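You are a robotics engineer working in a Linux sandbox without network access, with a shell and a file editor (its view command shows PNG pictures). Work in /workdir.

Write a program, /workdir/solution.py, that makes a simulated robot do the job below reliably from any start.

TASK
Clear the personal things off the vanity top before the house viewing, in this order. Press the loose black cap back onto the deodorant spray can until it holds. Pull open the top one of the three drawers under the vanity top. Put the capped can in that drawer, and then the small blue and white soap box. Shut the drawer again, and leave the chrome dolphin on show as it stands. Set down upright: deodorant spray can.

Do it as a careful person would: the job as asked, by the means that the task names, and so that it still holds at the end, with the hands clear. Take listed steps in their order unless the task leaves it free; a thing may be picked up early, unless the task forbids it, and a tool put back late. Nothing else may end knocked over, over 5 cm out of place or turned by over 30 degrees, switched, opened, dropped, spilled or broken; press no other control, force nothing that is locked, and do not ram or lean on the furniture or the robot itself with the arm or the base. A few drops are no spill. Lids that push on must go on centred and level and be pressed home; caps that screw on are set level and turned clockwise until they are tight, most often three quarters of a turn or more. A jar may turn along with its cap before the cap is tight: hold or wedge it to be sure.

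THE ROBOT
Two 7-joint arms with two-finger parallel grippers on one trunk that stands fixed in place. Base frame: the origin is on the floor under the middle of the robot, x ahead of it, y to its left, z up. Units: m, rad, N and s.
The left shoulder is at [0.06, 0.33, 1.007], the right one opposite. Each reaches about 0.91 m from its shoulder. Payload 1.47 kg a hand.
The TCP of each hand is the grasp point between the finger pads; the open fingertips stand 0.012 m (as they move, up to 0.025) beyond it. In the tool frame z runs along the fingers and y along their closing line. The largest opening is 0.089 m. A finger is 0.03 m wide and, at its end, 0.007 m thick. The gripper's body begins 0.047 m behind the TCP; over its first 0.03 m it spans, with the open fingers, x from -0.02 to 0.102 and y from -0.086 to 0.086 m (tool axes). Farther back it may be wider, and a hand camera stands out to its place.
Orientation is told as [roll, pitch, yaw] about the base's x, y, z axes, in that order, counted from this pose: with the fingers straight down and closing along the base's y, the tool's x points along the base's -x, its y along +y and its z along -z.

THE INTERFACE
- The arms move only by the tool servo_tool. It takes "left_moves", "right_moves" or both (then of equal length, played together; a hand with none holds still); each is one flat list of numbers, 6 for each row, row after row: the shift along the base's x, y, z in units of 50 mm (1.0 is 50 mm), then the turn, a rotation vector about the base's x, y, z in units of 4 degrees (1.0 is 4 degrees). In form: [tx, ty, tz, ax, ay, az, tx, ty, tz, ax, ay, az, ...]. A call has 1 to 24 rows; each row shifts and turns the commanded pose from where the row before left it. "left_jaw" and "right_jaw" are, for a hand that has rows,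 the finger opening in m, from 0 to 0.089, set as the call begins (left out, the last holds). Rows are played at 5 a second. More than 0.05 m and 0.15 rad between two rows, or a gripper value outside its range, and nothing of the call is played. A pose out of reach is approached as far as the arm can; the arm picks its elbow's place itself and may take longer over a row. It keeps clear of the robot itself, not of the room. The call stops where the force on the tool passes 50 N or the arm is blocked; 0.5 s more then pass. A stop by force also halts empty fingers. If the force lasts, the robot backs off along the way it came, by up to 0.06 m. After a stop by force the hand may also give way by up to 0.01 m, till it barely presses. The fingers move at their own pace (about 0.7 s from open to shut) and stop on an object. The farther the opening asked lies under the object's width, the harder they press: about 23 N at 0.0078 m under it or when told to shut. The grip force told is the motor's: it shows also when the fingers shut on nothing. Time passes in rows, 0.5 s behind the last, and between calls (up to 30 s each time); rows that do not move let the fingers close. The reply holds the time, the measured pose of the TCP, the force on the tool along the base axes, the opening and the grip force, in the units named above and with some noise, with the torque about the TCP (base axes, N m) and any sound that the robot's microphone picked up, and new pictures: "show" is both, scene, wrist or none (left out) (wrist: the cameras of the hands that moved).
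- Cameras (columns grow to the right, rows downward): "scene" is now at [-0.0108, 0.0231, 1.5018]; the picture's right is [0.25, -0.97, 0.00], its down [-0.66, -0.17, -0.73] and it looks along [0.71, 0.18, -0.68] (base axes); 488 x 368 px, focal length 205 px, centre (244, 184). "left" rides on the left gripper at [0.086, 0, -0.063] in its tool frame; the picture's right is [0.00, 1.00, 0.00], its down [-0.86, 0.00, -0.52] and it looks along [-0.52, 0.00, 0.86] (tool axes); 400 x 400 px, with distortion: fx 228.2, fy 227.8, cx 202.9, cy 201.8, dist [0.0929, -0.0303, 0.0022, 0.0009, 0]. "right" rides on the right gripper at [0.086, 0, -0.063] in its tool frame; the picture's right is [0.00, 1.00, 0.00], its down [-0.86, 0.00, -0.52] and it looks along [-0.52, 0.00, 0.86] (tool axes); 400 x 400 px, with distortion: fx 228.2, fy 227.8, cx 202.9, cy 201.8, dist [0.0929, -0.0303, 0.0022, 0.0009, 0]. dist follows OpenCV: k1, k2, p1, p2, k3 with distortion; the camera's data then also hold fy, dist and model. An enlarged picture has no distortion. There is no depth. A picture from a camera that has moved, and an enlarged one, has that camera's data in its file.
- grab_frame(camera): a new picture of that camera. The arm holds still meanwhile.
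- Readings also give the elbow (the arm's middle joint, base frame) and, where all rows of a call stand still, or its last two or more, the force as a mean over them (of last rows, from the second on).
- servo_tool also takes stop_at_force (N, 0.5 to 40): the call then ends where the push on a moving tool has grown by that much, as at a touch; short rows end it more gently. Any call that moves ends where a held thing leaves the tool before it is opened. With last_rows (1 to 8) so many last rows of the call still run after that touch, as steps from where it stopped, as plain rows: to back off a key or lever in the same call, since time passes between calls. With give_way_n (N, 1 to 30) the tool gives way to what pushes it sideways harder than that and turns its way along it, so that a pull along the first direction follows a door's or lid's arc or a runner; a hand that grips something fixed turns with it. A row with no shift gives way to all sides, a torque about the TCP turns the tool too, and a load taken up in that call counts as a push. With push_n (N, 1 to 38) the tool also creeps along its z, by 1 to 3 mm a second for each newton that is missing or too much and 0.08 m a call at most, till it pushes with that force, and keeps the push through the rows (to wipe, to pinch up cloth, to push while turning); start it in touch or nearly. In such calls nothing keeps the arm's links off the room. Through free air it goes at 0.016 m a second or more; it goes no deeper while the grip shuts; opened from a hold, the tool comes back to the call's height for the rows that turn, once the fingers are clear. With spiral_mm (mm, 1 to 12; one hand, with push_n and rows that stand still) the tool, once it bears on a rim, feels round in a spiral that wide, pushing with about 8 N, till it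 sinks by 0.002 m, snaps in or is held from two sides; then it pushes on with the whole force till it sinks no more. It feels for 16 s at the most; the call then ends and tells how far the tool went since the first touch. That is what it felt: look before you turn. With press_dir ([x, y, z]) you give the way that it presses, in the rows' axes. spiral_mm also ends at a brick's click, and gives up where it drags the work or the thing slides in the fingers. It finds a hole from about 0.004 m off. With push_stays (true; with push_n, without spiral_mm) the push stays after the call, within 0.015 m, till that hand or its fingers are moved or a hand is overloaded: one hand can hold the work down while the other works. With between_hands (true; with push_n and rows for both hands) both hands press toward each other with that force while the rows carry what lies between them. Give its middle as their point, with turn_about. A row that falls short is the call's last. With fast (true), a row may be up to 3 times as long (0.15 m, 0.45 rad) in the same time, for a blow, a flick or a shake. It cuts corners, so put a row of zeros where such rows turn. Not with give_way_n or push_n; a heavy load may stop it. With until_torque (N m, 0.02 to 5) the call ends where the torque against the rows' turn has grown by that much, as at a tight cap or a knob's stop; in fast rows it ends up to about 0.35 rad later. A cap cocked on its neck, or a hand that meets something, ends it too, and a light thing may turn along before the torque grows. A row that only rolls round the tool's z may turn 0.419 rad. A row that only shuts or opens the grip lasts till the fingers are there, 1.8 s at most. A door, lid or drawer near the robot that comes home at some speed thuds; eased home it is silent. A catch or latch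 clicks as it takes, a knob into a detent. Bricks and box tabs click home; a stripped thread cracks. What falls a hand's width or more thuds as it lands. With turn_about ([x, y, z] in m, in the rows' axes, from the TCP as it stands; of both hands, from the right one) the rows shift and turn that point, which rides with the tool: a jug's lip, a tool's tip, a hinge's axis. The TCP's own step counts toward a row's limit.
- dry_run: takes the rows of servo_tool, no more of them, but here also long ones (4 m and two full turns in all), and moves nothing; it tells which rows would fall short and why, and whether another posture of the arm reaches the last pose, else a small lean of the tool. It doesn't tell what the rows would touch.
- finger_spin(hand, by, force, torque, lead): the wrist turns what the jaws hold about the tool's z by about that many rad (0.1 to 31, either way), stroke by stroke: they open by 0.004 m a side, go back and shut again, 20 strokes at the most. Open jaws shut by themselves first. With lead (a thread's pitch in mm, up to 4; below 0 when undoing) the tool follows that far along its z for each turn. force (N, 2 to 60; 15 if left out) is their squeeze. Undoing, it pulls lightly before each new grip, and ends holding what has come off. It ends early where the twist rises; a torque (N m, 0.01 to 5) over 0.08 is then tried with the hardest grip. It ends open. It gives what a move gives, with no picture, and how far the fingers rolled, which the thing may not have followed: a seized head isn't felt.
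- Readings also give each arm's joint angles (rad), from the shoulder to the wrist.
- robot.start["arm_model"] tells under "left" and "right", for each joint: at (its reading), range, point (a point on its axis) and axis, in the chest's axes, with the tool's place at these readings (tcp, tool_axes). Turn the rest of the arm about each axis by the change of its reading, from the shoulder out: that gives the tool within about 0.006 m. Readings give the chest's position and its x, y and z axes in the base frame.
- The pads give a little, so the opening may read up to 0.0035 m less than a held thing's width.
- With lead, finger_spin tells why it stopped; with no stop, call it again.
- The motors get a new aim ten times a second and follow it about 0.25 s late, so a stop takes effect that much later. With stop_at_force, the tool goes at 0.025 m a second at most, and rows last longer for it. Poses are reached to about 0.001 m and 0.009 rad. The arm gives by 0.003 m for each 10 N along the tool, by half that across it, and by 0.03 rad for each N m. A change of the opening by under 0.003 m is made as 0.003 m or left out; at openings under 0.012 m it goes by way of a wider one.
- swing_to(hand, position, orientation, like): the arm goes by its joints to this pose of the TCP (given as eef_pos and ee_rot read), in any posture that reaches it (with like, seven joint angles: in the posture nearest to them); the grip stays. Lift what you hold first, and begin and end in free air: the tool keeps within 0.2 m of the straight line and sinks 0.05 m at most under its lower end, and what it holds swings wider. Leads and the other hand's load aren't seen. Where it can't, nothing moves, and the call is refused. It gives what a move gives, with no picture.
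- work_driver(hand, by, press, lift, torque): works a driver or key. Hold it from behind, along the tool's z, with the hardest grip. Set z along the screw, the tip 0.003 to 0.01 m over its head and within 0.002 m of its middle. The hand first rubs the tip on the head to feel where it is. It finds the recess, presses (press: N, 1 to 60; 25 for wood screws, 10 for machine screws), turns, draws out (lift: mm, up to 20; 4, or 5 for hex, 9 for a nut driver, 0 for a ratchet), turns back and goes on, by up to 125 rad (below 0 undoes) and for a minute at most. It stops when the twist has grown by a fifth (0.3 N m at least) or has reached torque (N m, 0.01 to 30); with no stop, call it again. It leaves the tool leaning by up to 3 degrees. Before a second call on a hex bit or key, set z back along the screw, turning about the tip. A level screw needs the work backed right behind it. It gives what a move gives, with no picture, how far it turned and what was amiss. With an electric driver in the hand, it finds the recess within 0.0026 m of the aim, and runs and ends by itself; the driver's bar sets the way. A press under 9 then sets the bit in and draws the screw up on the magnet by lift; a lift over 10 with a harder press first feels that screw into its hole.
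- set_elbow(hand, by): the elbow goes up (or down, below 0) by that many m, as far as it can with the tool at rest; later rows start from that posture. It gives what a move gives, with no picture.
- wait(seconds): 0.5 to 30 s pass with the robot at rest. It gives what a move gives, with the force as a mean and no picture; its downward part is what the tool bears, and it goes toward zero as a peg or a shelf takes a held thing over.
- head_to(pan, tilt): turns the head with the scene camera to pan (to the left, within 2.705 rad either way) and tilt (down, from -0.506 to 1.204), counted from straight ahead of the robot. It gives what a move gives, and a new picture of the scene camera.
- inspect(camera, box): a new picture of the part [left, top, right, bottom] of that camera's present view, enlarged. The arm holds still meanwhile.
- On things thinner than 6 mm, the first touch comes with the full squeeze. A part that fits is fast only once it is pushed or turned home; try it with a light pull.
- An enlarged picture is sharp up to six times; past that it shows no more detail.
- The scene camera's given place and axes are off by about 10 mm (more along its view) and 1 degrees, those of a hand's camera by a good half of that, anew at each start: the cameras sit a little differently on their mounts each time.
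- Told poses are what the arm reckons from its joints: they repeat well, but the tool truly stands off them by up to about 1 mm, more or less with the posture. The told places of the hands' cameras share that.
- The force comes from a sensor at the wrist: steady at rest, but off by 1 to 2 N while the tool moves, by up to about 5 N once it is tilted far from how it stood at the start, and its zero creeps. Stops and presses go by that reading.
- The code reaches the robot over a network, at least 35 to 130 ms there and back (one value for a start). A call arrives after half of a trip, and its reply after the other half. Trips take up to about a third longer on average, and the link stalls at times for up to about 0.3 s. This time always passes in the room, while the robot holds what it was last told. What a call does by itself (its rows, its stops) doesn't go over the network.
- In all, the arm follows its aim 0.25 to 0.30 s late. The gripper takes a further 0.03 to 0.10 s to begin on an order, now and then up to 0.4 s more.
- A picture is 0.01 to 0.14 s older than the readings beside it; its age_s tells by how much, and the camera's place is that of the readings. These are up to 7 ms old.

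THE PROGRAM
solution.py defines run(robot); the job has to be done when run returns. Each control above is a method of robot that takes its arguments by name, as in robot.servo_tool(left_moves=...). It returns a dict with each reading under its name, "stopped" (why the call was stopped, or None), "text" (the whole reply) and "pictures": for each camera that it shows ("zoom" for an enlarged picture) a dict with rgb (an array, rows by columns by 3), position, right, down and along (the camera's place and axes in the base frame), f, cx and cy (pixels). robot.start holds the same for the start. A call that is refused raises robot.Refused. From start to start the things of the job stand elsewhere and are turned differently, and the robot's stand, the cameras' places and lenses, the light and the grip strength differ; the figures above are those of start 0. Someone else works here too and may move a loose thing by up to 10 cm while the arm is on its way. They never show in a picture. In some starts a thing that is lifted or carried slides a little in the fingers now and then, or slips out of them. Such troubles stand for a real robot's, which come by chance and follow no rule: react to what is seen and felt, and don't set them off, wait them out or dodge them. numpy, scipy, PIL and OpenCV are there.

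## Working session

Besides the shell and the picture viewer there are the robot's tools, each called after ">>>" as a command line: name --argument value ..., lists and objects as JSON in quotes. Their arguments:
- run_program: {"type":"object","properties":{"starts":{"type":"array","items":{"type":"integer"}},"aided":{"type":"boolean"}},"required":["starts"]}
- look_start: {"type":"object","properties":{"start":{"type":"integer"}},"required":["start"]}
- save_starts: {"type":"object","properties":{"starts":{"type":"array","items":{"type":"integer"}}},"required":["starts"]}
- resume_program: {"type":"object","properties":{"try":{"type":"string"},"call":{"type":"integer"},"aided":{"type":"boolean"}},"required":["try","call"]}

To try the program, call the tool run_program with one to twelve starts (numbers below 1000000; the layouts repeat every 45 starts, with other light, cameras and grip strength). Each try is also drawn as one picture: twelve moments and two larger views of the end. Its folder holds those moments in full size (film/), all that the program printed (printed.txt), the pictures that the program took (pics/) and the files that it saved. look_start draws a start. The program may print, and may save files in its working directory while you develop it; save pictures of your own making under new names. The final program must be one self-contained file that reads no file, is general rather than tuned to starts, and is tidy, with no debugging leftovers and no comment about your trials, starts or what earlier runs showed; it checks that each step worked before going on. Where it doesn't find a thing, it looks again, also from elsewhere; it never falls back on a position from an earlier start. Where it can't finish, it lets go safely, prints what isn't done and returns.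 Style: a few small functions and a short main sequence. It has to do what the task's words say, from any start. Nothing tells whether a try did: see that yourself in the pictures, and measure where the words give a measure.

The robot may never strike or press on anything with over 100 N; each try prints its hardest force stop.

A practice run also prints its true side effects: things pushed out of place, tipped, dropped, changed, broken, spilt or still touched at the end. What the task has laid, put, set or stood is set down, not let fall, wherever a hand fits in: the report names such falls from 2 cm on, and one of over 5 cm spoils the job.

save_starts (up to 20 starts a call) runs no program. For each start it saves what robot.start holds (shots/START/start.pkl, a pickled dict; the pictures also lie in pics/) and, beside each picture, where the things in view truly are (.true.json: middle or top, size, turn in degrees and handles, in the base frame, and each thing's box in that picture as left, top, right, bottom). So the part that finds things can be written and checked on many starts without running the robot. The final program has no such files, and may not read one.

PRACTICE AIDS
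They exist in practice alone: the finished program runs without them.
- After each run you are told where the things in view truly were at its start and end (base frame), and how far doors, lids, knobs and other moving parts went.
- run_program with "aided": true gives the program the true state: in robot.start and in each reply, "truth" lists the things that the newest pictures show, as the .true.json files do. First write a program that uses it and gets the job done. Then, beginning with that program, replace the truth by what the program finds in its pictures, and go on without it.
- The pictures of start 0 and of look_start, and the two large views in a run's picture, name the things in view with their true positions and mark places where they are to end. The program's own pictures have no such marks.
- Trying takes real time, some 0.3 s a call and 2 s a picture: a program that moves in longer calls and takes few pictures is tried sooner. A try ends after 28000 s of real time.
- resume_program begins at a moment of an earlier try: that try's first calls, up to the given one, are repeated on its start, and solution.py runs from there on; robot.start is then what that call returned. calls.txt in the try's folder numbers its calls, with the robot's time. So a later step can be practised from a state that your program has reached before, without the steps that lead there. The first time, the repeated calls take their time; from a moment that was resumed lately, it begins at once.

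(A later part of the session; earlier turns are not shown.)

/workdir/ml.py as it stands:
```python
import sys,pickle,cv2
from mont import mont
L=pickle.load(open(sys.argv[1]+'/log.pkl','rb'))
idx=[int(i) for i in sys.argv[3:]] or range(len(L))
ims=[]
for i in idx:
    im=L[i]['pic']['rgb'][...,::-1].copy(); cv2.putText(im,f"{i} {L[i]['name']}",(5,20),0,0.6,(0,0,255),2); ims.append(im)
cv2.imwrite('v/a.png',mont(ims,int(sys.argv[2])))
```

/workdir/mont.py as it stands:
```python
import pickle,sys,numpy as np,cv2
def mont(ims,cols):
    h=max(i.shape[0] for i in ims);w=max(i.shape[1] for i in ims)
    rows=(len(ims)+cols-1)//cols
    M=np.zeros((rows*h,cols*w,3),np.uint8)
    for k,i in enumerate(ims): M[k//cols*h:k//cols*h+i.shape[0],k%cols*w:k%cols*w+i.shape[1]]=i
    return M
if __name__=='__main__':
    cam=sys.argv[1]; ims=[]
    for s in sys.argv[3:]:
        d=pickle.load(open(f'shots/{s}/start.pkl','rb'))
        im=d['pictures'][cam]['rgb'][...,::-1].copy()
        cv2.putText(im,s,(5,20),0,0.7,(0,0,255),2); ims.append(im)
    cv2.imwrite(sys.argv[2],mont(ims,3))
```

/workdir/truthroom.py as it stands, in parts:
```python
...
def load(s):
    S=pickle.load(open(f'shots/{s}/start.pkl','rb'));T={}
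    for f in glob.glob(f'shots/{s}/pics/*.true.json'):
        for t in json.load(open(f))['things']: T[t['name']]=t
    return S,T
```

View /workdir/v/a.png

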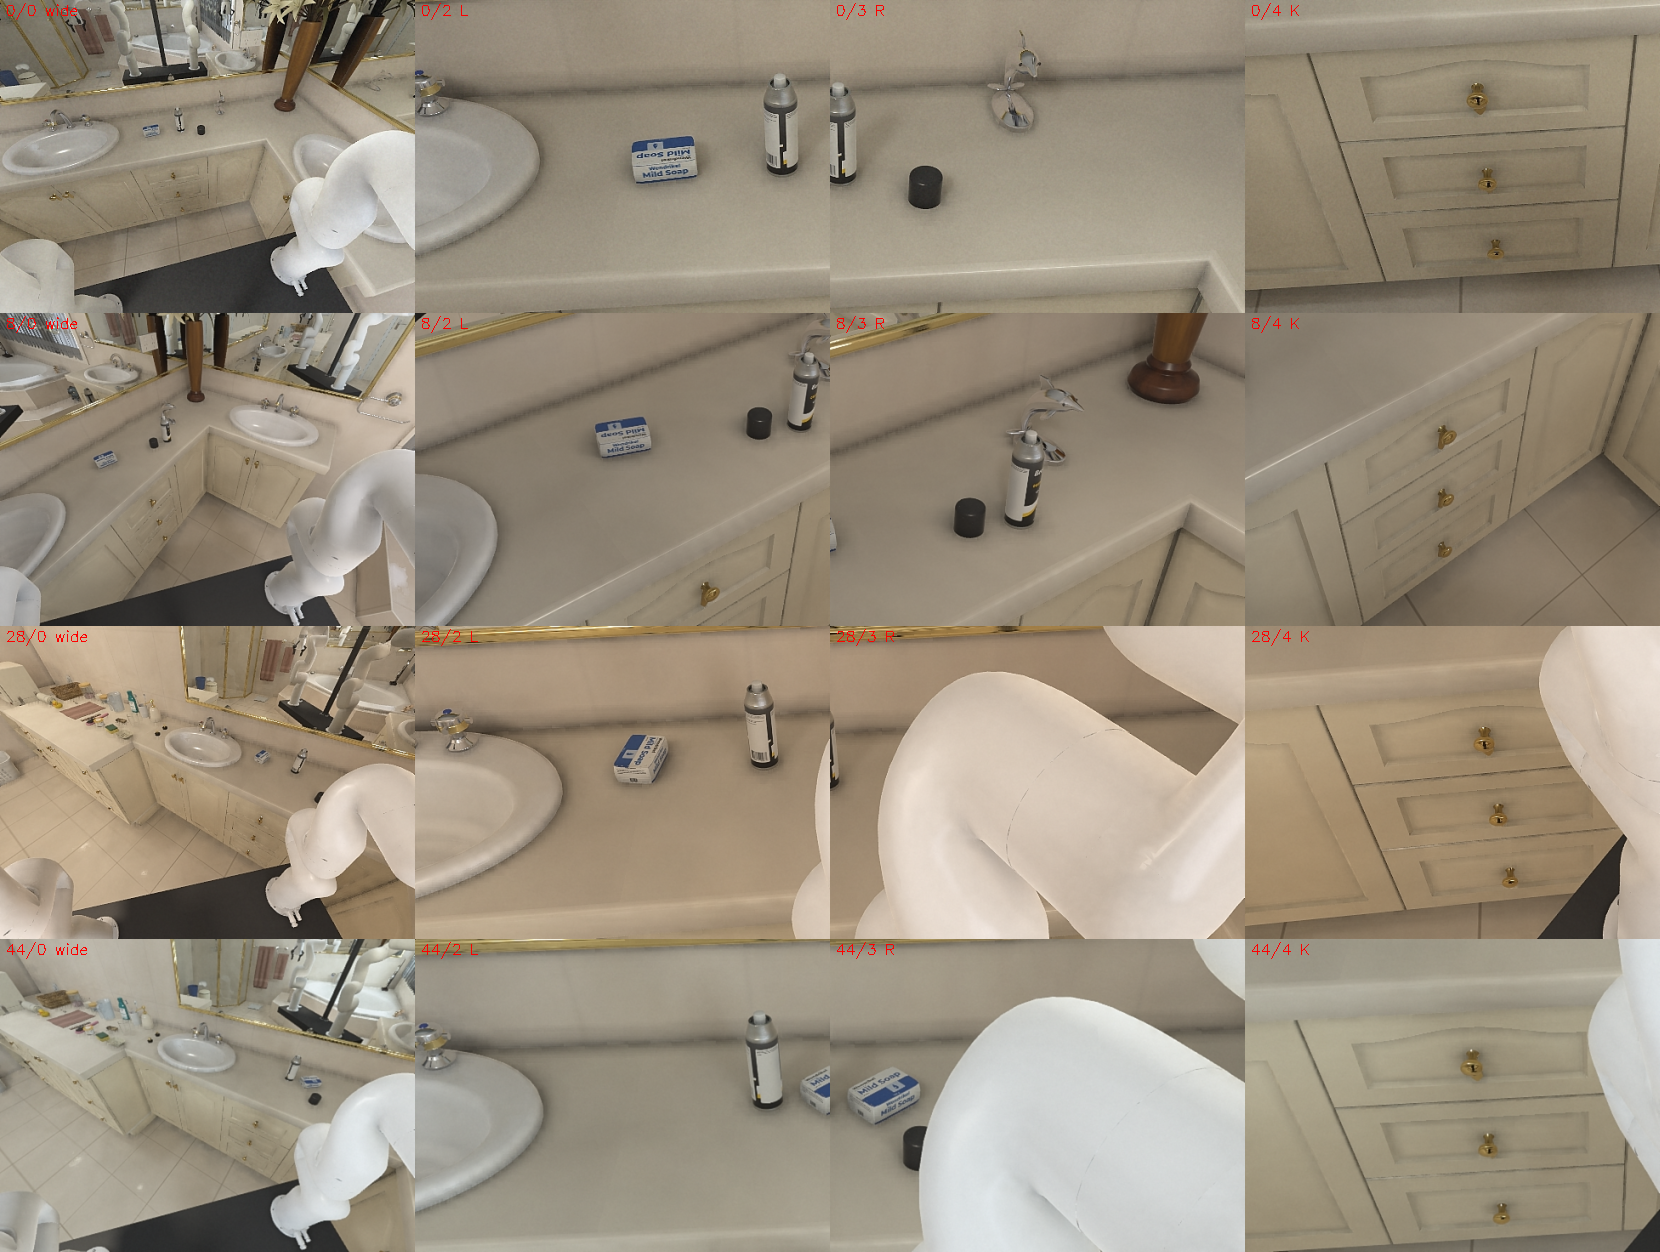

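```bash
cd /workdir && python - <<'EOF'
import pickle,glob
for f in sorted(glob.glob('runs/00*/log.pkl')+glob.glob('runs/01[0-2]*/log.pkl')):
    L=pickle.load(open(f,'rb'));print(f,[(i,l['name'],l['cam']) for i,l in enumerate(L)])
EOF
python ml.py runs/005_start0 4
```

```text
runs/005_start0/log.pkl [(0, 's', 'scene'), (1, 'z', 'scene'), (2, 'z', 'scene'), (3, 'z', 'scene'), (4, 'a', 'right'), (5, 'z', 'right'), (6, 'a', 'right'), (7, 'z', 'right'), (8, 'a', 'right'), (9, 'z', 'right'), (10, 'a', 'right')]
runs/006_start0/log.pkl [(0, 'a', 'right'), (1, 'side', 'right'), (2, 'side', 'right'), (3, 'side', 'right'), (4, 'side', 'right'), (5, 'front', 'right'), (6, 'front', 'right'), (7, 'at', 'right'), (8, 'grip', 'right'), (9, 'open', 'scene'), (10, 'open', 'scene'), (11, 'in', 'right'), (12, 'in', 'right'), (13, 'in', 'right'), (14, 'in', 'right'), (15, 'in', 'right')]
runs/007_start0/log.pkl [(0, 'front', 'right'), (1, 'grip', 'right'), (2, 'grip', 'right'), (3, 'in', 'right'), (4, 'in', 'right'), (5, 'open', 'scene'), (6, 'open', 'scene'), (7, 'in', 'right'), (8, 'in', 'right'), (9, 'in', 'right'), (10, 'open', 'scene')]
runs/008_start0/log.pkl [(0, 'can', 'left'), (1, 'can', 'left'), (2, 'at', 'right'), (3, 'grip', 'right'), (4, 'lift', 'right'), (5, 'over', 'right')]
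runs/009_start0/log.pkl [(0, 'can', 'left'), (1, 'can', 'left'), (2, 'at', 'right'), (3, 'grip', 'right'), (4, 'lift', 'right'), (5, 'over', 'right'), (6, 'over', 'left'), (7, 'touch', 'left'), (8, 'pressed', 'left'), (9, 'can', 'left'), (10, 'done', 'right')]
runs/010_start0/log.pkl [(0, 'cal', 'left')]
runs/011_start0/log.pkl [(0, 'cal', 'left'), (1, 'a', 'left'), (2, 'a', 'left'), (3, 'a', 'left'), (4, 'a', 'left')]
```

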